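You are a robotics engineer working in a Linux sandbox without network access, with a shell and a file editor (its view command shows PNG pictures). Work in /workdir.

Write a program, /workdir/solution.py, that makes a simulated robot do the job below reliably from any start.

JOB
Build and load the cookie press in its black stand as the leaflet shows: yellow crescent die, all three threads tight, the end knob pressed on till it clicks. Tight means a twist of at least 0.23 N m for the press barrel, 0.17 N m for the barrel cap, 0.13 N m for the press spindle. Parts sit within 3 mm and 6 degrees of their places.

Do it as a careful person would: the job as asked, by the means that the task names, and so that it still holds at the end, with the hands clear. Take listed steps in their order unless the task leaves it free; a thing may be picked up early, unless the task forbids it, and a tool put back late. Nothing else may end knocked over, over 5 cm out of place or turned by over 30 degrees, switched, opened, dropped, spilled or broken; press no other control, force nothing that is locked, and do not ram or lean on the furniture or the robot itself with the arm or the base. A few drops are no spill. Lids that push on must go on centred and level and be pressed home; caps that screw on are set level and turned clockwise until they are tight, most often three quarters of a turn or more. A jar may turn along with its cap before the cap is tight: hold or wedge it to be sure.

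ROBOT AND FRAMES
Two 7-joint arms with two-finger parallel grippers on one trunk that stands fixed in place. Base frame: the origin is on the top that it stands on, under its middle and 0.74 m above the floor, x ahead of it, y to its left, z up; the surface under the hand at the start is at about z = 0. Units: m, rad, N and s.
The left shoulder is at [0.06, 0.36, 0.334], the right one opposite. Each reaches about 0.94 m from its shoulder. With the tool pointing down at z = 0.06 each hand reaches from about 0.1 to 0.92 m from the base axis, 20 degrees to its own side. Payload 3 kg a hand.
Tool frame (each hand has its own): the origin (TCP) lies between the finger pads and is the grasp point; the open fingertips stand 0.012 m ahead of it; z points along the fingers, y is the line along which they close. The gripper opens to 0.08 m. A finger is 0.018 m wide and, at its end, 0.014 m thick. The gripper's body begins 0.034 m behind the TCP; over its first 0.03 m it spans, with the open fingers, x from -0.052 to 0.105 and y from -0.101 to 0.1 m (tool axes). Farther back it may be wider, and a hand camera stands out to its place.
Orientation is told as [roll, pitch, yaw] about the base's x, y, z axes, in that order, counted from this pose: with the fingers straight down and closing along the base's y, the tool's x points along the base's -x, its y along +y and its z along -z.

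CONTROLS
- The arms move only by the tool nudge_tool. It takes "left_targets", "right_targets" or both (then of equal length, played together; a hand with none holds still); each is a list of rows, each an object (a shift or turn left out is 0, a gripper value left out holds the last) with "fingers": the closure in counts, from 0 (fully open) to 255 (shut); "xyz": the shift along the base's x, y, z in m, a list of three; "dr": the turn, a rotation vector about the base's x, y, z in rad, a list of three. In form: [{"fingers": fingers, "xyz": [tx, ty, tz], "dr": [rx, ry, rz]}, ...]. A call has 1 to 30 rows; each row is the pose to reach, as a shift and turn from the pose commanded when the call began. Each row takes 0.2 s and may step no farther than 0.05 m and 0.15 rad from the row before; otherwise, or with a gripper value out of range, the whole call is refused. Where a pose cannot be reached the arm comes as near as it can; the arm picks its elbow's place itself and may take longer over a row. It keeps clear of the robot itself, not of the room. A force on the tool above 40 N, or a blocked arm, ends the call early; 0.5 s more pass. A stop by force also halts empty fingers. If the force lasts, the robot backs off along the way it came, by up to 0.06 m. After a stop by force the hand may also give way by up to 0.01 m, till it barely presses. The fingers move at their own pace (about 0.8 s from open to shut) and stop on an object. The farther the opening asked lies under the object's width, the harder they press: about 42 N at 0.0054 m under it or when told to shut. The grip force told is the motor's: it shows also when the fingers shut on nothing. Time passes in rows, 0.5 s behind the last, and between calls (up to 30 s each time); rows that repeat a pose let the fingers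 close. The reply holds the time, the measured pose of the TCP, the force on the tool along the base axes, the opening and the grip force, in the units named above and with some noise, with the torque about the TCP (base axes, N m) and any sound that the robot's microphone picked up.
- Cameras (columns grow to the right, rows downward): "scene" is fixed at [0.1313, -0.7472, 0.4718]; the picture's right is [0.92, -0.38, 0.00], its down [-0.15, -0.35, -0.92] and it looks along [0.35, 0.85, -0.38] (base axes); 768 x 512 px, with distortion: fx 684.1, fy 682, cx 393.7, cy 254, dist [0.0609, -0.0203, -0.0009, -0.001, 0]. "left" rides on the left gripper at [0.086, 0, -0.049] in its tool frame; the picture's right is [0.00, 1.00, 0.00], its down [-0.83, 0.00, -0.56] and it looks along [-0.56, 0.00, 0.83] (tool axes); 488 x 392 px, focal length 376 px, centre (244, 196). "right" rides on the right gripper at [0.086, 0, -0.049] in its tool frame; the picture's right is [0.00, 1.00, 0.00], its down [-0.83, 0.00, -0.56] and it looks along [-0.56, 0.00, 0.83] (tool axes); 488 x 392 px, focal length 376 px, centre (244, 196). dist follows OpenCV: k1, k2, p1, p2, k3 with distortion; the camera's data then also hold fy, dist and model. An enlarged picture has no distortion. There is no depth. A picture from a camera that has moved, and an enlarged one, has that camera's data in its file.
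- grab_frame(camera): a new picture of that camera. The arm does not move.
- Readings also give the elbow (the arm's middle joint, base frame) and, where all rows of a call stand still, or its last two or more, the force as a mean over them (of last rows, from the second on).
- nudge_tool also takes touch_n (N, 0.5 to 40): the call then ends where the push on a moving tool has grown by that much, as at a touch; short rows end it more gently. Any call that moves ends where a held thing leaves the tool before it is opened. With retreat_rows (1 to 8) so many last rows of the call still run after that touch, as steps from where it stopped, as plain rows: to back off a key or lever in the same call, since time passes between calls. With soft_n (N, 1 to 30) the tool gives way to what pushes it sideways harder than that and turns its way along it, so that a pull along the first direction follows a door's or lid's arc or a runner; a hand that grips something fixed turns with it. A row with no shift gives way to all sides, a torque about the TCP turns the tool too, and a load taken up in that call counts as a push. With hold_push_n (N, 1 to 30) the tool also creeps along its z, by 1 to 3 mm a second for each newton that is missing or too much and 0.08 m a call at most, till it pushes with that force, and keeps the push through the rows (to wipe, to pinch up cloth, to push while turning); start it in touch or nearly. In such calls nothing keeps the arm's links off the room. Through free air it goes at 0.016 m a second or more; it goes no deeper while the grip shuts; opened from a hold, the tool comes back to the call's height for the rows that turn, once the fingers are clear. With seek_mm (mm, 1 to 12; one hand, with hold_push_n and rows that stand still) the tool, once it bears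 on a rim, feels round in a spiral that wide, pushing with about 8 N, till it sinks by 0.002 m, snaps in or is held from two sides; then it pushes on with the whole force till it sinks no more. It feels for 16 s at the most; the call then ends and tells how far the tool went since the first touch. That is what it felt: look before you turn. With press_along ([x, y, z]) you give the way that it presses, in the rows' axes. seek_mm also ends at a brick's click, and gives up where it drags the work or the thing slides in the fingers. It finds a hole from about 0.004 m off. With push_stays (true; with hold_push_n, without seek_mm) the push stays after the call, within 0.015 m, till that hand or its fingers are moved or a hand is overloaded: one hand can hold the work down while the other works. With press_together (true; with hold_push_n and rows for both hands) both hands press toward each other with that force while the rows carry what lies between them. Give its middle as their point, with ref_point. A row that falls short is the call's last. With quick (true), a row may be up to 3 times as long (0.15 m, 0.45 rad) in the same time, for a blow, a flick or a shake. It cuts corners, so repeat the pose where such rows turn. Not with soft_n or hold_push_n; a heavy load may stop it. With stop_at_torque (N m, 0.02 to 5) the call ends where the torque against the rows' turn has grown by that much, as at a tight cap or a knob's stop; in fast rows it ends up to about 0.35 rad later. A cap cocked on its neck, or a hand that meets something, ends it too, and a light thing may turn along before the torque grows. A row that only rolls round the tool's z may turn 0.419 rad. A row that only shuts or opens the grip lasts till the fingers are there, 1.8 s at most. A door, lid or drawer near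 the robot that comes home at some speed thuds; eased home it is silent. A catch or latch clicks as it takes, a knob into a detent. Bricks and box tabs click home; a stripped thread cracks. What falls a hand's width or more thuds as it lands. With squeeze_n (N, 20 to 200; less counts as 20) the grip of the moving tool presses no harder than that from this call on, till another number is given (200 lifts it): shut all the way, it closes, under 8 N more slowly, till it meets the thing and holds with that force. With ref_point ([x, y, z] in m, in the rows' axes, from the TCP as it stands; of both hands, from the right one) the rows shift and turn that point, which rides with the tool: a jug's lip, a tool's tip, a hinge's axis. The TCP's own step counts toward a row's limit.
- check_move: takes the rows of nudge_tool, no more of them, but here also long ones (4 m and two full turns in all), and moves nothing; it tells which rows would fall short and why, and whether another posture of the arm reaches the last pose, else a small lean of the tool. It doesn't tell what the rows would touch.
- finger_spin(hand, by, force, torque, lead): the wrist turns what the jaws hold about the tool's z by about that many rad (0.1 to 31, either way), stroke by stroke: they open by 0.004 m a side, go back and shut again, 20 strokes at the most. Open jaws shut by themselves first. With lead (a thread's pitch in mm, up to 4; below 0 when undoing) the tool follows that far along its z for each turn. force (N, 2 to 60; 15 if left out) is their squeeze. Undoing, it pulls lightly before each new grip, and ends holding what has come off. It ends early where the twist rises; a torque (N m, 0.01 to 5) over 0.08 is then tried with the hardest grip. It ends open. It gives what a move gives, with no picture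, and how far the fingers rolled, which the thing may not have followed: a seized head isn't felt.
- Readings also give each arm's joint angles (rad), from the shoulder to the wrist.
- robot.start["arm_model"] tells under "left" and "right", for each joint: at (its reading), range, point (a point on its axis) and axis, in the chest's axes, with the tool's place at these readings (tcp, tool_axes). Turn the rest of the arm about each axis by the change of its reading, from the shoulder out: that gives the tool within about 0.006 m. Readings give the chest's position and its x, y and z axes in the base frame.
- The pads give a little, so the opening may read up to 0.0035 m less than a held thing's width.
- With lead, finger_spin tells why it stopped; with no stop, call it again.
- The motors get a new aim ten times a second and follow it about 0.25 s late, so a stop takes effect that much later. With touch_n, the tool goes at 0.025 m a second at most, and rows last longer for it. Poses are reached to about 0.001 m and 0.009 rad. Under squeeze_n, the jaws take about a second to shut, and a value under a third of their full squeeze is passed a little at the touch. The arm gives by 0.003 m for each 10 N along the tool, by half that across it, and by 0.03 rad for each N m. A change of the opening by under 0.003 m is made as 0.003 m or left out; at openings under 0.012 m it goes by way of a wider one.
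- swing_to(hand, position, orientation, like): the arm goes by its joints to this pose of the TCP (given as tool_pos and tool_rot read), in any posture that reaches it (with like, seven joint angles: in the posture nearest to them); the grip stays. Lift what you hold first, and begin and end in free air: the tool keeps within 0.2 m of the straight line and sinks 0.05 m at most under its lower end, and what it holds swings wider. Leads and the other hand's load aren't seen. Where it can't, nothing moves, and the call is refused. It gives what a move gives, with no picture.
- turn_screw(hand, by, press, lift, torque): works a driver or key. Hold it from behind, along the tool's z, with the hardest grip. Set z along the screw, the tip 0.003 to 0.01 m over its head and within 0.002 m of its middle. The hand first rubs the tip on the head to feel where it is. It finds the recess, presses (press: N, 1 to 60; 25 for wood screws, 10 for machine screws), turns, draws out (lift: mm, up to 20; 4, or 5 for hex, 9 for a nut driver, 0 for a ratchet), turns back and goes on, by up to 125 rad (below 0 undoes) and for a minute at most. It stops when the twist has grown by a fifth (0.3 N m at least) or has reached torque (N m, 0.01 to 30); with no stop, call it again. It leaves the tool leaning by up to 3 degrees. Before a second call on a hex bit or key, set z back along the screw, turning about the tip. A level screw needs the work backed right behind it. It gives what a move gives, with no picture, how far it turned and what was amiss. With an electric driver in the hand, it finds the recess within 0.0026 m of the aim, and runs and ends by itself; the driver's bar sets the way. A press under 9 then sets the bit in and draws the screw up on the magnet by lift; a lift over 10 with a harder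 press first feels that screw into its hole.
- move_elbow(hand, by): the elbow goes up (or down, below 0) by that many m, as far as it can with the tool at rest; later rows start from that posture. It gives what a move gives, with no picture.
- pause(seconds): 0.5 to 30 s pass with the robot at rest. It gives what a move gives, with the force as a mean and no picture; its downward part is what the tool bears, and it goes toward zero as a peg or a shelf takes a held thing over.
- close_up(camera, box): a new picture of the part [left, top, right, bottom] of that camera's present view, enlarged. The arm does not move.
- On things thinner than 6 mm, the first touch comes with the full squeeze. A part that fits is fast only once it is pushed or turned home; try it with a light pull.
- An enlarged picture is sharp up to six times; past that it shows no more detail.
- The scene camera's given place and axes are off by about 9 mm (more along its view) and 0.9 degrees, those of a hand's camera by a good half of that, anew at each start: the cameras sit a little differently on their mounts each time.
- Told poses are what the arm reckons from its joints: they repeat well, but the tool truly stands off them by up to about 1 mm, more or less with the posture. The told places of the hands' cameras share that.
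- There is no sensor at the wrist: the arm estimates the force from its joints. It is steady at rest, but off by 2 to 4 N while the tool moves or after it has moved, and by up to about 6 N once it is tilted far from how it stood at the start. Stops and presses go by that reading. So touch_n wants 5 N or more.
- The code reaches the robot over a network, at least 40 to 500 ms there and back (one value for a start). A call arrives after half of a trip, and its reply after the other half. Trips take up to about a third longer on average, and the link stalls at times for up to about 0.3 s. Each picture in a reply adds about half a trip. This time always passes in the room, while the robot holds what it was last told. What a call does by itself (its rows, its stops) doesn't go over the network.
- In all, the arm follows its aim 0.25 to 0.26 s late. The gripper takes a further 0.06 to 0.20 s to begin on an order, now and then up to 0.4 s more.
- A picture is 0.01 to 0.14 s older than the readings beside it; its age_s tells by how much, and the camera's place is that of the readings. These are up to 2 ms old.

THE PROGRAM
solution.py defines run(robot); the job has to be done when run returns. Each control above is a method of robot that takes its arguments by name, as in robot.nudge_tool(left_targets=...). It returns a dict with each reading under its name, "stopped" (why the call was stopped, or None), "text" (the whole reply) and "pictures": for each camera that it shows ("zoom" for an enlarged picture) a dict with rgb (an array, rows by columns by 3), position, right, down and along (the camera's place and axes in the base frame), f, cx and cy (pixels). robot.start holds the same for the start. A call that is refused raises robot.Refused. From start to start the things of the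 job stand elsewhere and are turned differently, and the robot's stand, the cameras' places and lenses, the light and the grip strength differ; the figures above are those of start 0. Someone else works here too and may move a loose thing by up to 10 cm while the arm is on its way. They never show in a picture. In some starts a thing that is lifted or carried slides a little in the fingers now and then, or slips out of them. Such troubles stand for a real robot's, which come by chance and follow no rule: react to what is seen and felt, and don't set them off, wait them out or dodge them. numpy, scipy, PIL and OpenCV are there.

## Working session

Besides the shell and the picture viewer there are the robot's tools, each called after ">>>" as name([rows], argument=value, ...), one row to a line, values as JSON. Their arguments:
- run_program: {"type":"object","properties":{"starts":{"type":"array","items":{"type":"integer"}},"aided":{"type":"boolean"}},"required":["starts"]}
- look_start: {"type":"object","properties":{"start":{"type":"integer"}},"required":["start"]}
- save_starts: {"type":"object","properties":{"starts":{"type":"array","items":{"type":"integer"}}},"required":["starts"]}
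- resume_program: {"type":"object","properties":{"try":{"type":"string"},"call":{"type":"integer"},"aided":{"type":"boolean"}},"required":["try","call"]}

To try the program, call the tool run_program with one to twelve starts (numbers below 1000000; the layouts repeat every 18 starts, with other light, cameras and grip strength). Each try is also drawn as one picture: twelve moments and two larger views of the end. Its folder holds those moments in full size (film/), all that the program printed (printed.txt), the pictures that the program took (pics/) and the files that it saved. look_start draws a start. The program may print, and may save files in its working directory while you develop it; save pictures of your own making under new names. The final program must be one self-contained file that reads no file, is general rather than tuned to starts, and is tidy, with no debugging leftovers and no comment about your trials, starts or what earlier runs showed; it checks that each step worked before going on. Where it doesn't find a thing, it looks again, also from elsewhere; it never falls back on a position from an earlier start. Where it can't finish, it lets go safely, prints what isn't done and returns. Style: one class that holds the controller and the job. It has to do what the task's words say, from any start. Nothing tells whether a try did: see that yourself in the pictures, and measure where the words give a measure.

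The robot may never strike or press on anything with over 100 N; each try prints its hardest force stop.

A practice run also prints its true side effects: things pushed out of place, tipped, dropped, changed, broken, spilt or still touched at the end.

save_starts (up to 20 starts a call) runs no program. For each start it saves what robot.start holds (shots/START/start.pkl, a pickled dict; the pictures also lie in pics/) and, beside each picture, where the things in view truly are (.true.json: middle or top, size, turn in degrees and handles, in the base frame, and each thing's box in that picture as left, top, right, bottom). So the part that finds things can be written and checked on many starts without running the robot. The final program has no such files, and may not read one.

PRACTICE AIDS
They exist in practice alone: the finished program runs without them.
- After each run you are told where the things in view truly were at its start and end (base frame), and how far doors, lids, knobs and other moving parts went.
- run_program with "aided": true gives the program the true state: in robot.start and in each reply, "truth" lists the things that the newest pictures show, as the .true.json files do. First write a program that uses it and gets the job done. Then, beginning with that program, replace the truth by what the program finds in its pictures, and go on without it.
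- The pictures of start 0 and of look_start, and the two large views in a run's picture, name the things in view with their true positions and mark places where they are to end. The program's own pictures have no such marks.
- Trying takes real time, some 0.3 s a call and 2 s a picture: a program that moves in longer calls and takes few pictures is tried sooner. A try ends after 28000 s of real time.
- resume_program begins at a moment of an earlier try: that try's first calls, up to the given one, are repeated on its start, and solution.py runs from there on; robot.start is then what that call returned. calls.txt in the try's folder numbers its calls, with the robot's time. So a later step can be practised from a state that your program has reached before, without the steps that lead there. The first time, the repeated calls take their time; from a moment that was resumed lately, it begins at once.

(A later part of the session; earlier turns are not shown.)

```bash
cd /workdir; cat dev/src/30_vision* dev/src/35_fit* dev/src/40_map*
```

```text
    # Pictures

    def picture(self, hand, target=None, size=None):
        """A picture of a hand's camera; with a target, enlarged to so wide a field round it."""
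        if target is None:
            shot = self.robot.grab_frame(camera=hand)['pictures'][hand]
        else:
            x, y, depth = (target - placed(self.tool(hand), LENS[None])[0]) @ (self.tool(hand) @ EYE)[:3, :3]
            half = np.minimum(FOCAL * size / depth / 2 * VIEW / VIEW[1], VIEW / 2)
            middle = np.clip(VIEW / 2 + FOCAL * np.array([x, y]) / depth, half, VIEW - half)
            box = [int(round(edge)) for edge in (*(middle - half), *(middle + half))]
            shot = self.robot.close_up(camera=hand, box=box)['pictures']['zoom']
        axes = Rotation.from_matrix(np.c_[shot['right'], shot['down'], shot['along']]).as_rotvec()
        view = {'hand': hand, 'told': frame(shot['position'], axes), 'rgb': np.asarray(shot['rgb']),
                'lens': np.array([[shot['f'], 0, shot['cx'] - .5], [0, shot['f'], shot['cy'] - .5], [0, 0, 1]]),
                'tool': self.tool(hand), 'opening': self.now[hand + '_opening']}
        clear = np.ones(view['rgb'].shape[:2], np.uint8)
        for finger in placed(view['tool'], finger_corners(view['opening'])):
            cv2.fillConvexPoly(clear, cv2.convexHull(np.int32(self.project(view, finger))), 0)
        view['clear'] = cv2.erode(clear, np.ones((9, 9))) > 0
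        view['contrast'] = np.float32(view['rgb'] @ np.array([[.33, .33, .33], [1, -1, 0], [0, 1, -1]]).T)
        view['contrast'][~view['clear']] = np.nan
        return view

    def camera(self, view):
        return view['told'] @ self.mount[view['hand']]

    def project(self, view, points):
        camera = self.camera(view)
        rays = (points - camera[:3, 3]) @ camera[:3, :3] @ view['lens'].T
        return rays[..., :2] / np.maximum(rays[..., 2:], 1e-6)

    def from_above(self, view, image, corner, cell, shape):
        """An image of a view, laid on a level grid (x down, y across) that starts at a corner."""
        camera = self.camera(view)
        onto = view['lens'] @ camera[:3, :3].T @ np.c_[(0, cell, 0), (cell, 0, 0), corner - camera[:3, 3]]
        return cv2.warpPerspective(image, onto, tuple(shape[::-1]), flags=cv2.INTER_LINEAR | cv2.WARP_INVERSE_MAP)

    def match_stand(self, view, corner, cell, shape, half):
        """A view's brightness on a grid, and how well the stand's plate with its screws fits at each place."""
        offsets = np.abs(np.mgrid[-half:half + 1, -half:half + 1]) * cell
        plate = np.float32(offsets.max(0) > .042) + .7 * np.float32(np.hypot(*(offsets - SCREWS[0, 0])) < .004)
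        grey = self.from_above(view, np.float32(view['rgb']).mean(2), corner, cell, shape)
        return grey, np.pad(cv2.matchTemplate(grey, plate, cv2.TM_CCOEFF_NORMED), half)

    def find_stand(self, views):
        corner = np.array([0, -.5, SCREWS[0, 2]])
        score = sum(np.maximum(self.match_stand(view, corner, .002, (300, 500), 24)[1] - .5, 0) for view in views)
        return np.r_[corner[:2] + .002 * np.array(ndimage.maximum_position(cv2.GaussianBlur(score, (0, 0), 3))), 0]

    def screw_heads(self, view, stand):
        """The screws of the stand that a view shows, as pairs of their number and their pixel."""
        cell, corner = .0003, stand + (-.069, -.069, SCREWS[0, 2])
        grey, score = self.match_stand(view, corner, cell, (460, 460), 132)
        middle = np.array(ndimage.maximum_position(score))
        heads = []
        for number, screw in enumerate(SCREWS if score.max() > .4 else []):
            centre = middle + screw[:2] / cell
            patch = cv2.GaussianBlur(cv2.getRectSubPix(grey, (51, 51), centre[::-1].tolist()), (0, 0), 1)
            level = .65 * np.percentile(patch, 25) + .35 * np.median(patch[19:32, 19:32])
            labels, _ = ndimage.label(patch > level)
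            head = ndimage.binary_fill_holes(labels == labels[25, 25])
            if labels[25, 25] and .0033 < np.sqrt(head.sum() / np.pi) * cell < .0046:
                place = corner + np.r_[(centre - 25 + ndimage.center_of_mass(head)) * cell, 0]
                heads.append((number, self.project(view, place)))
        return heads

    def fit_mount(self, hand, views, stand):
        """Fits a camera's place on its hand, and the stand's pose, to the screws in some views."""
        def misses(values):
            self.mount[hand] = frame(values[:3], values[3:6])
            screws = placed(frame((*values[6:8], 0), (0, 0, values[8])), SCREWS)
            off = [(self.project(view, screws[number]) - pixel) / view['lens'][0, 0]
                   * np.linalg.norm(view['told'][:3, 3] - stand) for view, number, pixel in sightings]
            return np.r_[np.ravel(off), .02 * values[:3], .005 * values[3:6]] * 1000

        values = np.r_[np.zeros(6), stand[:2], 0]
        for _ in range(3):  # the better the camera is known, the more screws are found
            sightings = [(view, *head) for view in views for head in self.screw_heads(view, np.r_[values[6:8], 0])]
            values = least_squares(misses, values, loss='soft_l1', f_scale=.2, x_scale=.001).x
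            good = np.hypot(*misses(values)[:-6].reshape(-1, 2).T) < .7
        return frame((*values[6:8], 0), (0, 0, values[8])) if good.sum() >= 16 else None

    # Fitting shapes to pictures

    def edge_matches(self, view, shape, pose, reach):
        """Looks across each visible edge of a shape, as far as reach, for an edge in a picture.

        Returns the edges' points, the normals of the planes of sight on which they should lie,
        how far they are off these planes, and how distinct the edges found are.
        """
        eye = self.camera(view)[:3, 3]
        points, directions = visible_edges(shape, (eye - pose[:3, 3]) @ pose[:3, :3], .002)
        points, directions = placed(pose, points), directions @ pose[:3, :3].T
        if np.hypot(*(pose - self.stand)[:2, 3]) < .03:  # the press may hide some of it
            rays = points + (eye - points) * (.002 * np.arange(1, 14) ** 2)[:, None, None]
            seen = points[:, 2] > shape.get('sunk', -1)
            for other in set(self.done) - {'barrel'}:
                seen &= depth_in(PARTS[other], placed(np.linalg.inv(self.where[other]), rays)).min(0) > -.0005
            points, directions = points[seen], directions[seen]
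        if not len(points):
            return points, points, np.zeros(0), np.zeros(0)
        normals = np.cross(directions, points - eye)
        normals /= np.linalg.norm(normals, axis=1, keepdims=True)
        pixel = np.linalg.norm(pose[:3, 3] - eye) / view['lens'][0, 0]
        step = max(pixel / 2, reach / 14)
        offsets = np.arange(-int(reach / step) - 5, int(reach / step) + 6) * step
        lines = points[:, None] + normals[:, None] * offsets[:, None]
        pixels = np.float32([self.project(view, lines + directions[:, None] * side) for side in (-.0005, .0005)])
        profiles = sum(cv2.remap(view['contrast'], row, None, cv2.INTER_LINEAR, borderValue=[np.nan] * 4)
                       for row in pixels) / 2
        slopes = ndimage.gaussian_filter1d(profiles, max(.8 * pixel / step, .7), axis=1, order=1)
        shown = np.isfinite(slopes).all((1, 2))
        slopes = np.linalg.norm(slopes, axis=2) / (profiles[..., 0].mean(1, keepdims=True) + 40)
        slopes = np.nan_to_num(slopes) * max(2.5 * pixel / step, 2)
        middle = slopes[:, 1:-1]
        peaks = (middle >= slopes[:, :-2]) & (middle > slopes[:, 2:])
        worth = peaks * middle / (middle + .1) * np.exp(-(offsets[1:-1] / reach) ** 2)
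        best = worth.argmax(1)
        before, peak, after = (slopes[np.arange(len(best)), best + shift] for shift in range(3))
        off = offsets[best + 1] + step * np.clip((after - before) / (4 * peak - 2 * before - 2 * after + 1e-9), -.5, .5)
        distinct = (worth.max(1) > 0) * peak ** 2 / (peak ** 2 + .04 ** 2)
        return points[shown], normals[shown], off[shown], distinct[shown]

    def fit(self, shape, pose, views, reaches, slack=(.01,) * 3 + (.3,) * 3, about=None):
        """Moves a shape from a pose until its edges lie on those of some views, each of which may be a little off.

        The slack tells how far the pose may be off along and about the axes of the frame given,
        else those of the shape's middle. Returns the pose and how well each of its edge points was found.
        """
        about = pose @ rise(height_of(shape) / 2) if about is None else about
        slack = np.r_[slack, np.full(3 * len(views), .0003 if len(views) > 1 else 1e-6)]
        start, moved = pose, np.zeros(len(slack))
        for reach in reaches:
            matches = [self.edge_matches(view, shape, frame(shift) @ pose, reach)
                       for view, shift in zip(views, moved[6:].reshape(-1, 3))]
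            points, normals, off, distinct = (np.concatenate(column) for column in zip(*matches))
            if len(points) < 12:
                return pose, np.zeros(1)
            rates = np.c_[normals @ about[:3, :3], np.cross(points - about[:3, 3], normals) @ about[:3, :3],
                          block_diag(*(match[1] for match in matches))]
            wanted, left = off + rates @ moved, off
            for spread in reach * np.array([1, .6, .4, .3]):
                weights = distinct / (1 + (left / spread) ** 2) ** 2 / (3 * spread) ** 2
                moved = np.linalg.solve(rates.T * weights @ rates + np.diag(slack ** -2), rates.T * weights @ wanted)
                left = wanted - rates @ moved
            pose = about @ frame(moved[:3], moved[3:6]) @ np.linalg.inv(about) @ start
        return pose, distinct * np.exp(-(left / reaches[-1] * 2) ** 2)

    def best_fit(self, name, poses, views):
        """The pose of a part that close views bear out best, starting from each of some. None if there is none."""
        shape = PARTS[name]
        fits = [self.fit(shape, pose, views, (.006, .004, .003, .002, .0012, .0008)) for pose in poses]
        enough = .26 if shape.get('clear') else .44
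        fits = [((found - enough).sum(), pose) for pose, found in fits if underside_of(name, pose) > -.005]
        score, pose = max(fits, key=lambda fit: fit[0], default=(0, None))
        if score <= 0:
            return None
        return reversed_pose(name, pose) if shape.get('reversible') and pose[2, 2] < 0 else pose

    # The map of the table

    def outline(self, view, bodies, margin):
        """The pixels of a view that some bodies cover, with a margin in pixels."""
        mask = np.zeros(view['clear'].shape, np.uint8)
        for prisms, pose in bodies:
            for prism in prisms:
                pixels = np.clip(self.project(view, placed(pose, corners_of([prism]))), -9999, 9999)
                cv2.fillConvexPoly(mask, cv2.convexHull(np.int32(np.round(pixels))), 1)
        return ndimage.distance_transform_edt(1 - mask) <= margin if mask.any() else mask > 0

    def layers(self, views, images, heights):
        """Lays an image of each view on the map at each height, and averages the views that see a cell."""
        images = [np.float32(np.dstack([image, view['clear']]) * view['clear'][..., None])
                  for view, image in zip(views, images)]
        for height in heights:
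            total = np.zeros(GRID + images[0].shape[2:], np.float32)
            for view, image in zip(views, images):
                total += self.from_above(view, image, GRID_CORNER + (0, 0, height), CELL, GRID)
            yield total[..., :-1] / (total[..., -1:] + .5)

    def find_leaflets(self, views):
        """The poses of the leaflets' feet, from the five lines that run up each of them."""
        def shifted(image, shift):
            return cv2.warpAffine(image, np.c_[np.eye(2), -shift[::-1] / CELL], GRID[::-1])

        lines = []
        for view in views:
            grey = cv2.GaussianBlur(np.log(np.float32(view['rgb']).mean(2) + 25), (0, 0), .7)
            lines.append(np.minimum(cv2.morphologyEx(grey, cv2.MORPH_BLACKHAT, np.ones((1, 7))) / .08, 1) - .25)
        heights, yaws, scores = np.arange(.015, .235, .012), np.radians(np.arange(-20, 21)), []
        stack = list(self.layers(views, lines, heights))
        for yaw in yaws:
            back, across = spin(yaw)[:2, :2].T
            slope = sum(shifted(layer, back * height * np.tan(LEAFLET_LEAN)) for layer, height in zip(stack, heights))
            scores.append(sum(shifted(slope, across * .101 * line) for line in range(-2, 3)) / 5 / len(heights))
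        scores, feet = np.array(scores), []
        scores[:, :int((self.stand[0, 3] - GRID_CORNER[0]) / CELL)] = 0
        while scores.max() > .035:
            turn, x, y = ndimage.maximum_position(scores)
            feet.append(frame(GRID_CORNER + (x * CELL, y * CELL, 0), (0, 0, yaws[turn])))
            scores[:, :, max(y - 200, 0):y + 200] = 0
        return feet

    def sort_colours(self, views):
        """Notes for each view where it shows each colour, wood, and anything but wood or table."""
        for hand in SIDE:
            own = [view for view in views if view['hand'] == hand]
            tones = [cv2.GaussianBlur(np.log(np.float32(view['rgb']) + 8), (0, 0), .8)
                     @ np.float32([[0, 1, 0], [1, -1, 0], [0, 1, -1]]).T for view in own]
            for view, tone in zip(own, tones):
                white = np.median(np.array(tones)[:, ::8, ::8, 1:], axis=(0, 1, 2))
                light, red, yellow = np.moveaxis(tone - (np.percentile(tone[..., 0], 75), *white), 2, 0)
                warm, strength = red + yellow + .15 * light, np.hypot(red, yellow)
                black = (light < -.6) & (warm < -.12) & (strength < .25)
                view['wood'] = (yellow > .08) & (red > .4 * yellow) & (red < 1.2 * yellow)
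                view['things'] = ~view['wood'] & ((warm < -.07) | (strength > .2))
                view['colours'] = np.dstack([(red > .3) & (yellow < .6 * red),
                                             (yellow > .22) & (red > 0) & (red < .4 * yellow), black,
                                             (strength < .25) & (light > -.55),
                                             (strength < .14) & (warm < -.04) & ~black])

    def find_boards(self, views):
        """The cells of the map that the wooden boards take up, also under the things on them."""
        wood = next(self.layers(views, [view['wood'] for view in views], [BOARD]))[..., 0]
        wood, boards = np.uint8(ndimage.binary_opening(wood > .4, iterations=3)), np.zeros(GRID, np.uint8)
        for outline in cv2.findContours(wood, cv2.RETR_EXTERNAL, cv2.CHAIN_APPROX_SIMPLE)[0]:
            cv2.fillConvexPoly(boards, np.int32(np.round(cv2.boxPoints(cv2.minAreaRect(outline)))), 1)
        return boards > 0

    def chart(self, views, boards):
        """The map's layers at each level: edges that face four ways, the colours, and things of any kind."""
        images = []
        for view in views:
            contrast = cv2.GaussianBlur(np.nan_to_num(view['contrast']), (0, 0), 1.1)
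            right, down = self.camera(view)[0, :2] + 1j * self.camera(view)[1, :2]
            slopes = cv2.Sobel(contrast, -1, 1, 0) * right + cv2.Sobel(contrast, -1, 0, 1) * down
            squares = (slopes / (contrast[..., :1] + 40) / 8) ** 2
            edges = squares.sum(2) / (np.abs(squares).sum(2) + .012 ** 2)
            images.append(np.dstack([edges.real, edges.imag, view['colours'], view['things']]))
        levels = []
        for layer in self.layers(views, images, np.arange(0, .136, LEVEL)):
            glass = np.where(boards, layer[..., -3], layer[..., -2])  # pale over wood, cool over the table
            levels.append(np.int8(100 * np.dstack([layer[..., :2], -layer[..., :2], layer[..., 2:-1], glass, layer[..., -1]])))
        return np.moveaxis(levels, 3, 0).copy()

    def match_map(self, name, chart, corner, size):
        """For each way in which a part may rest, its pose over a corner cell and its scores from there on."""
        for pose, sets in templates(name):
            for lift in (0, 3):
                shares = []
                for entries in sets:
                    total = np.zeros(size, np.int16)
                    for layer, level, x, y in (entries + (0, lift, *corner)).tolist():
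                        total += chart[layer, level, x:x + size[0], y:y + size[1]]
                    shares.append(total / np.float32(100 * len(entries)))
                edges, inner, outer = shares
                scores = np.maximum(edges, 0) * (inner - 1.5 * outer)
                yield frame(GRID_CORNER + (*(CELL * np.array(corner)), LEVEL * lift)) @ pose, scores

    def guesses(self, name, chart, wrong):
        """Poses of a part that fit the map well, with their scores: a few unlike ones at each of the best places."""
        border = 40
        best = functools.reduce(np.maximum, (scores for _, scores in self.match_map(
            name, chart, (border, border), np.array(GRID) - 2 * border)))
        places = GRID_CORNER[:2] + CELL * (np.moveaxis(np.indices(best.shape), 0, 2) + border)
        for place in wrong:
            best[np.linalg.norm(places - place[:2], axis=2) < .018] = 0
        found, enough = [], .5 * best.max()
        for _ in range(4):
            x, y = ndimage.maximum_position(best)
            if best[x, y] <= enough:
                break
            best[np.linalg.norm(places - places[x, y], axis=2) < .018] = 0
            near = [(scores.max(), frame((*np.multiply(ndimage.maximum_position(scores), CELL), 0)) @ pose)
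                    for pose, scores in self.match_map(name, chart, (x + border - 5, y + border - 5), (11, 11))]
            unlike = []
            for score, pose in sorted(near, key=lambda guess: -guess[0]):
                if score > enough and all(pose[:3, 2] @ other[:3, 2] < .8 for _, other in unlike):
                    unlike.append((score, pose))
            found += unlike[:6]
        return found

    def locate(self, name, chart, views, wrong):
        """The likeliest pose of a loose part in the views of a survey, leaving out some wrong places; or None."""
        best, enough = None, .025
        for score, guess in self.guesses(name, chart, [*wrong, *itertools.starmap(middle_of, self.where.items())]):
            seeing = [view for view in views
                      if (np.abs(self.project(view, middle_of(name, guess)) - VIEW / 2) < VIEW / 2).all()]
            if seeing:
                pose, found = self.fit(PARTS[name], guess, seeing, (.005, .004, .003, .002, .0015))
                taken = any(distance(PARTS[other]['solid'], there, middle_of(name, pose)) < .002
                            for other, there in self.where.items())
                if score * found.mean() > enough and -.006 < underside_of(name, pose) < .03 and not taken:
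                    best, enough = pose, score * found.mean()
        return best

    def map_clutter(self, views, boards):
        """Maps the boards and whatever stands where all views show something else than ground, and the free spots."""
        parts = [(PARTS[name]['solid'], pose) for name, pose in self.where.items()] + [(STAND, self.stand)]
        things = [view['things'] & ~self.outline(view, parts, 3) for view in views]
        ground = [np.dstack([view['wood'], ~view['wood'] & ~view['things']]) for view in views]
        wood, table = np.moveaxis(next(self.layers(views, ground, [BOARD])), 2, 0)
        filled, solid = [], np.zeros(GRID, bool)
        for top, layer in zip(TOPS, self.layers(views, things, TOPS - .004)):
            seen = ndimage.binary_opening(layer[..., 0] > .62)
            solid = seen if top < .025 else seen & ndimage.binary_dilation(solid)
            filled.append(solid)
        filled[0] = filled[0] | boards
        filled = np.uint8(np.logical_or.accumulate(filled[::-1])[::-1])
        self.clutter = CELL * np.dstack([np.minimum(cv2.distanceTransform(1 - level, cv2.DIST_L2, 5), 200)
                                         - cv2.distanceTransform(level, cv2.DIST_L2, 5) for level in filled])
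        self.spots = []
        for height, share in ((BOARD, wood), (0, table)):
            level = cv2.distanceTransform(np.uint8(share > .62), cv2.DIST_L2, 5) > .04 / CELL
            self.spots += [GRID_CORNER + (*(cell * 8 * CELL), height) for cell in np.argwhere(level[::8, ::8])]

    def map_table(self, views, wrong=()):
        """Finds the loose parts, the larger ones first, and then maps the rest."""
        printed = [([(.018, .31, (.001, .21), 4)], foot @ pitch(LEAFLET_LEAN)) for foot in self.leaflets]
        for view in views:
            view['clear'] &= ~self.outline(view, printed, 0)
        self.sort_colours(views)
        boards = self.find_boards(views)
        chart = self.chart(views, boards)
        self.where = {name: self.where[name] for name in self.done}
        for name in ('ring', 'cap', 'die', 'dough', 'handle', 'piston', 'barrel', 'spindle', 'knob'):
            pose = None if name in self.done else self.locate(name, chart, views, dict(wrong).get(name, []))
            if pose is not None:
                self.where[name] = pose
        self.map_clutter(views, boards)
```

```bash
cd /workdir; cat dev/src/50_look* dev/src/60_grasp*
```

```text
    # Looking for things

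    def survey(self):
        """Pictures of the whole table from above; each survey takes them from other places."""
        shift = np.array([(0, 0, 0), (-.02, .04, .02), (0, -.04, .02)][self.surveys % 3])
        self.surveys += 1
        return [self.picture(hand) for hand, places in SURVEY.items() for *place, lean in places
                if self.reach([view_pose(place + shift, 0, lean, 0)], hands=[hand])]

    def look_round(self, target, size, count, lean, ranges, hands=tuple(SIDE), without=()):
        """Enlarged pictures of a place, each from another side: at about that lean, and the first range if possible."""
        aways, leans, yaws = np.reshape(np.meshgrid(ranges, lean * np.array([.3, .9, 1.45]),
                                                    np.arange(12) * np.pi / 6), (3, -1))
        goals = np.array([view_pose(target, *view) for view in zip(aways, leans, yaws)])
        sights = (placed(goals, LENS[None])[:, 0] - target) / aways[:, None]
        cost = 3 * np.abs(leans - lean) + 5 * (aways != ranges[0])
        if self.clutter is not None:
            cost += 8 * (self.gap(target + sights[:, None] * np.arange(.035, .2, .005)[:, None], without).min(1) < .005)
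        views = []
        for _ in range(count):
            choice = self.reach(goals, cost, hands)
            if choice:
                views.append(self.picture(choice[0], target, size))
                cost = cost + 10 * np.maximum(1 - np.linalg.norm(sights - sights[choice[1]], axis=1) / lean / 1.6, 0)
        return views

    def calibrate(self, hand, stand, survey):
        """Looks at the stand from all round to learn how a camera sits. Returns the stand's pose or None."""
        views = [view for view in survey if view['hand'] == hand]
        for count, ranges in ((3, (.39, .34)), (4, (.26, .3))):
            views += self.look_round(stand, .14, count, .3, ranges, [hand])
        return self.fit_mount(hand, views, stand)

    def set_up(self):
        """Finds the stand, calibrates the cameras and maps the table."""
        for hand in SIDE:
            tool = self.tool(hand)
            self.glide(hand, rise(max(.4 - tool[2, 3], 0)) @ tool, step=.04)
        for _ in range(3):
            views = self.survey()
            stand = self.find_stand(views)
            poses = [self.calibrate(hand, stand, views) for hand in SIDE]
            if all(pose is not None for pose in poses):
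                break
        else:
            raise RuntimeError('the stand was not found')
        self.stand = frame((poses[0] + poses[1])[:3, 3] / 2) @ spin((yaw_of(poses[0]) + yaw_of(poses[1])) / 2)
        self.fixtures.append((STAND, self.stand))
        self.leaflets = self.find_leaflets(views)
        self.fixtures += [(LEAFLET, foot @ pitch(LEAFLET_LEAN) @ frame((.086, 0, 0))) for foot in self.leaflets]
        self.wall = max((foot[0, 3] + .19 for foot in self.leaflets), default=self.wall)
        self.map_table(views)
        spindle = self.where.get('spindle')
        if spindle is not None and tilt_of(spindle) < .2:
            self.fixtures.append((HOLDER, frame((*spindle[:2, 3], BOARD))))

    def on_press(self, name):
        return np.hypot(*(middle_of(name, self.where[name]) - self.stand[:3, 3])[:2]) < .03

    def likely_poses(self, name):
        """Poses that a part may have in the place where it is thought to be."""
        shape, pose = PARTS[name], self.where[name]
        place, rests = middle_of(name, pose)[:2], [rest for rest, _ in templates(name)]
        rests = rests[::1 + (len(rests) > 60)]
        poses = [pose, reversed_pose(name, pose)]
        poses += [frame((*place, max(underside_of(name, pose), BOARD / 2))) @ rest for rest in rests]
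        if self.on_press(name):
            poses += [frame((*place, height)) @ rest for rest in rests if tilt_of(rest) < .1
                      for height in np.linspace(shape['seat'], shape['entry'], 4)]
        return poses

    def study(self, name):
        """Looks closely where a part is thought to be and notes its pose. Tells whether it is there."""
        size = 2 * np.abs(corners_of(PARTS[name]['solid']) - (0, 0, height_of(PARTS[name]) / 2)).max() + .05
        views = self.look_round(middle_of(name, self.where[name]), size, 2 if self.on_press(name) else 3, .55,
                                (.24, .36), without=[name, *self.done])
        for _ in range(2):  # where it isn't quite in its place, the first fit may mistake how it lies
            pose = self.best_fit(name, self.likely_poses(name), views) if len(views) > 1 else None
            expected = middle_of(name, self.where.pop(name))
            if pose is None:
                return False
            self.where[name] = pose
            if np.linalg.norm((middle_of(name, pose) - expected)[:2]) < .002:
                break
        if tilt_of(pose) < .08 and not self.on_press(name):  # it stands on level ground
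            self.where[name] = frame(middle_of(name, pose)) @ spin(yaw_of(pose)) @ rise(-height_of(PARTS[name]) / 2)
        return True

    def find(self, name):
        """Makes sure where a part is: where it was last, else anywhere on the table, else on the press."""
        for _ in range(3):
            if name in self.where and self.study(name):
                return True
            views, wrong = self.survey(), []
            while len(wrong) < 3:
                self.map_table(views, {name: wrong})
                if name not in self.where:
                    break
                wrong.append(middle_of(name, self.where[name]))
                if self.study(name):
                    return True
            self.where[name] = self.seats(name)[0]
        return False

    # Taking parts and putting them down

    def seats(self, name):
        """The poses of a part in the finished press, for each way round that it fits."""
        if name == 'ring':
            yaws = np.pi / 6 + np.arange(6) * np.pi / 3
        elif name == 'handle':
            yaws = yaw_of(self.where['spindle']) - yaw_of(self.stand) + np.arange(6) * np.pi / 3
        else:
            yaws = np.arange(12) * np.pi / 6
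        return np.array([self.stand @ spin(yaw) @ rise(PARTS[name]['seat']) for yaw in yaws])

    def seatings(self, name, grip, width):
        """The tool poses that bring a held part to the press, each with the free one to which it is then lowered."""
        shape, hold = PARTS[name], np.linalg.inv(grip)
        if tilt_of(hold @ DOWN) > shape['slant'] + .15:
            return []
        fingertips = placed(hold, finger_corners(width).reshape(-1, 3))[:, 2].min()
        lowest = shape.get('rest', shape['entry'] + .0015 - fingertips)
        seats = self.seats(name) @ rise(-shape['seat'])
        ends = seats @ rise(lowest) @ hold
        free = self.hand_gap(ends, hand_balls(width + PLAY), [name]) > -.0005
        return list(zip((seats @ rise(shape['entry'] + .03) @ hold)[free], ends[free]))

    def put_downs(self, name, grip, width):
        """Tool poses that set a held part down at the origin, and their costs: the more upright it ends, the less."""
        balls, options = hand_balls(width + PLAY), []
        steady = {'spindle': 0, 'barrel': .2, 'dough': .2}.get(name, .55)  # it rights itself from so far
        for tip in np.arange(-18, 19) * np.pi / 18:
            tool = pitch(np.arctan2(grip[0, 2], -grip[2, 2]) + tip) @ DOWN
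            tool = rise(-underside_of(name, tool @ grip)) @ tool
            off = np.abs(tilt_of(tool @ grip) - np.array([0, np.pi / 2, np.pi]))
            cost = np.where(off < (steady, .36, steady), (0, 20, 40) + 8 * off, np.inf).min()
            if np.isfinite(cost) and (placed(tool, balls[:, :3])[:, 2] - balls[:, 3]).min() > -.001:
                options.append((cost + tilt_of(tool @ DOWN), tool))
        return sorted(options, key=lambda option: option[0])

    def distrust(self, tools):
        """A cost for tool poses that are like those tried before with the same part."""
        return sum(10 * (np.abs(tools - tried).max((1, 2)) < .3) for tried in self.tried)

    def grasps(self, name):
        """Ways to take a part: a cost, the tool's pose, the part's width, and the tool's poses over the press.

        Without any such poses, the part has to be put down and taken anew.
        """
        shape, rests = PARTS[name], [self.where[name]]
        if shape.get('reversible') and tilt_of(rests[0]) > 1:
            rests.append(reversed_pose(name, rests[0]))
        options = []
        for pose, (rank, (site, width)), depth, slant in itertools.product(
                rests, enumerate(shape['grips']), (.007, .0095), np.arange(-16, 17) * np.pi / 18):
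            yaws = {0: np.arctan2(pose[2, 1], pose[2, 0]) + np.arange(24) * np.pi / 12,
                    4: (0, np.pi), 6: np.pi / 6 + np.arange(6) * np.pi / 3}[shape['solid'][0][3]]
            tools = np.array([pose @ spin(yaw) for yaw in yaws]) @ rise(site) @ pitch(slant) @ DOWN @ rise(-depth)
            tools, balls = tools[tilt_of(tools @ DOWN) < 1.2], hand_balls(width + TIGHT_PLAY)
            if not len(tools) or (distance(shape['solid'], pose, placed(tools[0], balls[:, :3])) - balls[:, 3]).min() < .003:
                continue
            gaps = np.min([self.gap(placed(tools @ rise(-back), balls[:, :3]), [name]) for back in (0, .012, .03, .06)],
                          axis=0) - balls[:, 3]
            costs = (.3 * (np.maximum(1 - gaps / .009, 0) ** 2).sum(1) + 20000 * np.maximum(-gaps.min(1), 0)
                     + 1.5 * rank + 600 * (depth - .007) + 2 * tilt_of(tools @ DOWN) + self.distrust(tools))
            if shape.get('soft'):  # held off its middle, it would swing in the light grip
                costs += 800 * abs(site - height_of(shape) / 2) * np.sin(tilt_of(pose))
            grip = np.linalg.inv(tools[0]) @ pose
            downs = self.put_downs(name, grip, width)
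            overs = [over for over, _ in self.seatings(name, grip, width)] if abs(slant) < shape['slant'] + .06 else []
            for cost, tool in zip(costs[gaps.min(1) > -.004], tools[gaps.min(1) > -.004]):
                if overs:
                    options.append((cost + 5 * abs(slant), tool, width, overs))
                if downs:
                    options.append((cost + 14 + downs[0][0], tool, width, []))
        return sorted(options, key=lambda option: option[0])

    def approach(self, name):
        """Takes a hand to the best grasp that it can make, but 6 cm short. Returns the hand and the grasp, or None."""
        options, choices, at_press, blocked = self.grasps(name), [], {}, 0
        while (options or choices) and blocked < 20:
            if options and (not choices or choices[0][0] > options[0][0] + 4):  # better ones may yet come
                batch, options = options[:150], options[150:]
                tools = np.array([option[1] for option in batch])
                for hand in SIDE:
                    joints, cost = self.postures(hand, tools @ rise(-.06))
                    there, strain = self.inverse(hand, tools, joints, ease=0)
                    strain[self.arm_gap(hand, there) < 0] = np.inf
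                    cost = (cost + strain + self.inverse(hand, rise(.06) @ tools, there, ease=0)[1]) / 2
                    choices += zip(cost + [option[0] for option in batch], itertools.repeat(hand), joints, batch)
                choices = sorted((choice for choice in choices if np.isfinite(choice[0])), key=lambda choice: choice[0])
                continue
            _, hand, joints, (_, tool, width, overs) = choices.pop(0)
            if overs and (hand, id(overs)) not in at_press:
                at_press[hand, id(overs)] = overs, self.postures(hand, overs)[1].min()
            if overs and at_press[hand, id(overs)][1] > 15:
                continue
            self.park(*set(SIDE) - {hand})
            play = PLAY if self.hand_gap(tool, hand_balls(width + PLAY), [name]) > .003 else TIGHT_PLAY
            if abs(self.now[hand + '_opening'] - width - play) > .001:
                self.open_to(hand, width + play)
            if self.travel(hand, joints):
                return hand, tool, width, bool(overs)
            blocked += 1
        return None

    def last_look(self, hand, name):
        """Corrects a part's pose from just above it, and makes sure that nobody has moved it."""
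        shape, pose = PARTS[name], self.where[name]
        middle = middle_of(name, pose)
        pose, found = self.fit(shape, pose, [self.picture(hand, middle, .14)], (.004, .003, .002, .0012),
                               (.002, .002, .0004, .01, .01, .02), frame(middle))
        if found.mean() < (.22 if shape.get('clear') else .35):
            raise RuntimeError(f'the {name} is no longer where it was')
        self.where[name] = pose

    def pick(self, name, hand, tool, width):
        """Makes a grasp and lifts the part."""
        grip = np.linalg.inv(tool) @ self.where[name]
        self.tried.append(tool)
        for back in (.05, .025):
            self.settle(hand, tool @ rise(-back))
            self.last_look(hand, name)
            tool = self.where[name] @ np.linalg.inv(grip)
        self.glide(hand, tool, step=.005, touch_n=7)
        if np.linalg.norm((self.tool(hand) - tool)[:3, 3]) > .003:
            self.misses += 1
            raise RuntimeError(f'the fingers did not get round the {name}')
        if PARTS[name].get('soft'):
            self.pinch(hand, width)
        else:
            self.open_to(hand, 0, squeeze_n=40 if name == 'knob' else 30)
        tool, pose = self.tool(hand), self.where[name]
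        self.held, self.width = (hand, name, centred(name, np.linalg.inv(tool) @ pose)), width
        if not self.holding():
            self.let_go(hand, width)
            raise RuntimeError(f'the fingers missed the {name}')
        del self.where[name]
        self.tried.pop()
        self.misses = 0
        self.withdraw(hand)
        if not self.holding() or np.linalg.norm((self.tool(hand) - tool)[:3, 3]) < .03:
            raise RuntimeError(f'the {name} did not come up with the hand')

    def pinch(self, hand, width):
        """Takes soft dough lightly.

        Jaws that come to rest on a thing short of the opening asked squeeze it hard. So they first stop
        just clear of the dough, and are then asked for less than their smallest step of 3 mm.
        """
        for _ in range(6):
            self.open_to(hand, width)
            opening = self.now[hand + '_opening']
            if abs(opening - width) < .0008:
                self.open_to(hand, opening - .0022)
                if self.squeeze(hand) > .9:
                    return
                if self.now[hand + '_opening'] < width - .0015:
                    width -= .001
            self.open_to(hand, width + PLAY)

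    def squeeze(self, hand):
        return np.mean([self.call('pause', seconds=.5)[hand + '_grip_force'] for _ in range(3)])

    def holding(self):
        """Tells whether the part taken is still between the fingers."""
        hand, name, _ = self.held
        if PARTS[name].get('soft'):
            return self.squeeze(hand) > .3
        return -.0045 < self.call('pause', seconds=.5)[hand + '_opening'] - self.width < .003

    def check_grip(self):
        """Looks how the held part sits in the fingers, since it may have slid down or swung."""
        hand, name, grip = self.held
        if not self.holding():
            raise RuntimeError(f'the {name} has slipped out')
        shape, tool = PARTS[name], self.tool(hand)
        view = self.picture(hand, middle_of(name, tool @ grip), height_of(shape) + .07)
        dent = np.diag([1, self.now[hand + '_opening'] / self.width if shape.get('soft') else 1, 1, 1])
        fits = [self.fit(shape, rise(-slide) @ tool @ pitch(tip) @ dent @ grip, [view], (.004, .003, .002, .0012, .0008),
                         (.001, .0003, .001, .003, .04, .003), tool) for slide in (0, .005) for tip in (0, -.1, .1)]
        scores = [found.mean() - .1 * bool(index) for index, (_, found) in enumerate(fits)]
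        if max(scores) > .25:
            pose = np.linalg.inv(tool @ dent) @ fits[np.argmax(scores)][0]
            self.held = hand, name, frame(pose[:3, 3], turn_between(np.eye(4), pose))

    def let_go(self, hand, width):
        """Opens the fingers a little and backs away."""
        self.open_to(hand, width + PLAY)
        self.held = None
        self.withdraw(hand)

    def free_spots(self):
        """A few spots to put a part on, handy and with room round them, and their costs."""
        spots = np.array(self.spots)
        around = [(.06 * np.cos(yaw), .06 * np.sin(yaw), .02) for yaw in np.arange(8) * np.pi / 4]
        taken = np.any([self.gap(spots + (0, 0, height)) < height - .003 for height in (.02, .05)], axis=0)
        away = np.hypot(*(spots - self.stand[:3, 3])[:, :2].T)
        cost = (10 * away + 4 * np.abs(spots[:, 0] - .3) + 100 * (taken | (away < .13))
                - 200 * np.minimum(self.gap(spots[:, None] + around).min(1), .02))
        chosen = []
        for index in np.argsort(cost):
            if len(chosen) < 6 and all(np.linalg.norm(spots[index] - spots[other]) > .05 for other in chosen):
                chosen.append(index)
        return spots[chosen], cost[chosen]

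    def put_down(self):
        """Sets the held part on a free spot, as nearly upright as the hand can."""
        hand, name, grip = self.held
        spots, costs = (np.repeat(column, 12, 0) for column in self.free_spots())
        balls = hand_balls(self.width + PLAY)
        for _, tool in self.put_downs(name, grip, self.width)[:5]:
            under = frame(-middle_of(name, tool @ grip) * (1, 1, 0)) @ tool
            goals = np.array([frame(spot) @ spin(turn * np.pi / 6) @ under for turn, spot in enumerate(spots)])
            blocked = np.minimum(self.hand_gap(goals, balls) + .002, self.hand_gap(goals @ rise(-.05), balls) - .01) < 0
            extra = costs + self.distrust(goals) + np.where(blocked, np.inf, self.postures(hand, goals)[1])
            choice = self.reach(rise(.04) @ goals, extra, [hand])
            if choice:
                break
        else:
            raise RuntimeError(f'there is no room to put the {name} down')
        self.check_grip()
        goal, level, grip = goals[choice[1]], spots[choice[1], 2], self.held[2]
        goal = rise(level - underside_of(name, goal @ grip)) @ goal
        self.tried.append(goal)
        self.settle(hand, rise(.014) @ goal)
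        self.glide(hand, rise(-.001 if PARTS[name].get('soft') else -.006) @ goal, step=.002, touch_n=5)
        pose = self.tool(hand) @ grip
        self.where[name] = rise(level - underside_of(name, pose)) @ pose
        self.let_go(hand, self.width)

    def shove(self, name):
        """Pushes a part that the fingers cannot get round to where it has more room."""
        pose, self.misses = self.where[name], 0
        middle, body = middle_of(name, pose), placed(pose, corners_of(PARTS[name]['solid'], .003))
        upper = body[body[:, 2] > max(body[:, 2].min(), BOARD) + .002]
        starts, ends, costs = [], [], []
        for yaw, turn, dip in itertools.product(np.arange(16) * np.pi / 8, np.arange(4) * np.pi / 2, (.005, .009)):
            ahead, aside, height = ((body - middle * (1, 1, 0)) @ spin(yaw)[:3, :3]).T
            lane = np.abs(aside) < .01
            start, end = (frame((*middle[:2], 0), (0, 0, yaw)) @ frame((along, 0, height[lane].max() + .012 - dip))
                          @ spin(turn) @ DOWN for along in ahead[lane].min() + np.array([-.022, .018]))
            if self.hand_gap(np.array([start, (start + end) / 2, end]), hand_balls(0), [name]).min() > .001:
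                gaps = self.gap(upper + np.linspace(0, .035, 5)[:, None, None] * spin(yaw)[:3, 0], [name])
                if gaps.min(initial=0) > gaps[0].min(initial=0) - .001:
                    starts.append(start)
                    ends.append(end)
                    costs.append(-1000 * np.minimum(gaps[-1] - upper[:, 2], 0).sum() / len(body) - 300 * dip)
        choice = starts and self.reach(rise(.05) @ starts, np.array(costs) + self.distrust(np.array(starts)))
        if not choice:
            raise RuntimeError(f'the {name} cannot be reached')
        hand, index = choice
        self.open_to(hand, 0)
        self.tried.append(starts[index])
        if not self.glide(hand, starts[index], step=.005, touch_n=7):
            self.glide(hand, ends[index], step=.003, touch_n=7)
        self.withdraw(hand)
        del self.where[name]  # it may have rolled on or moved its neighbours, so the table is to be mapped anew
```

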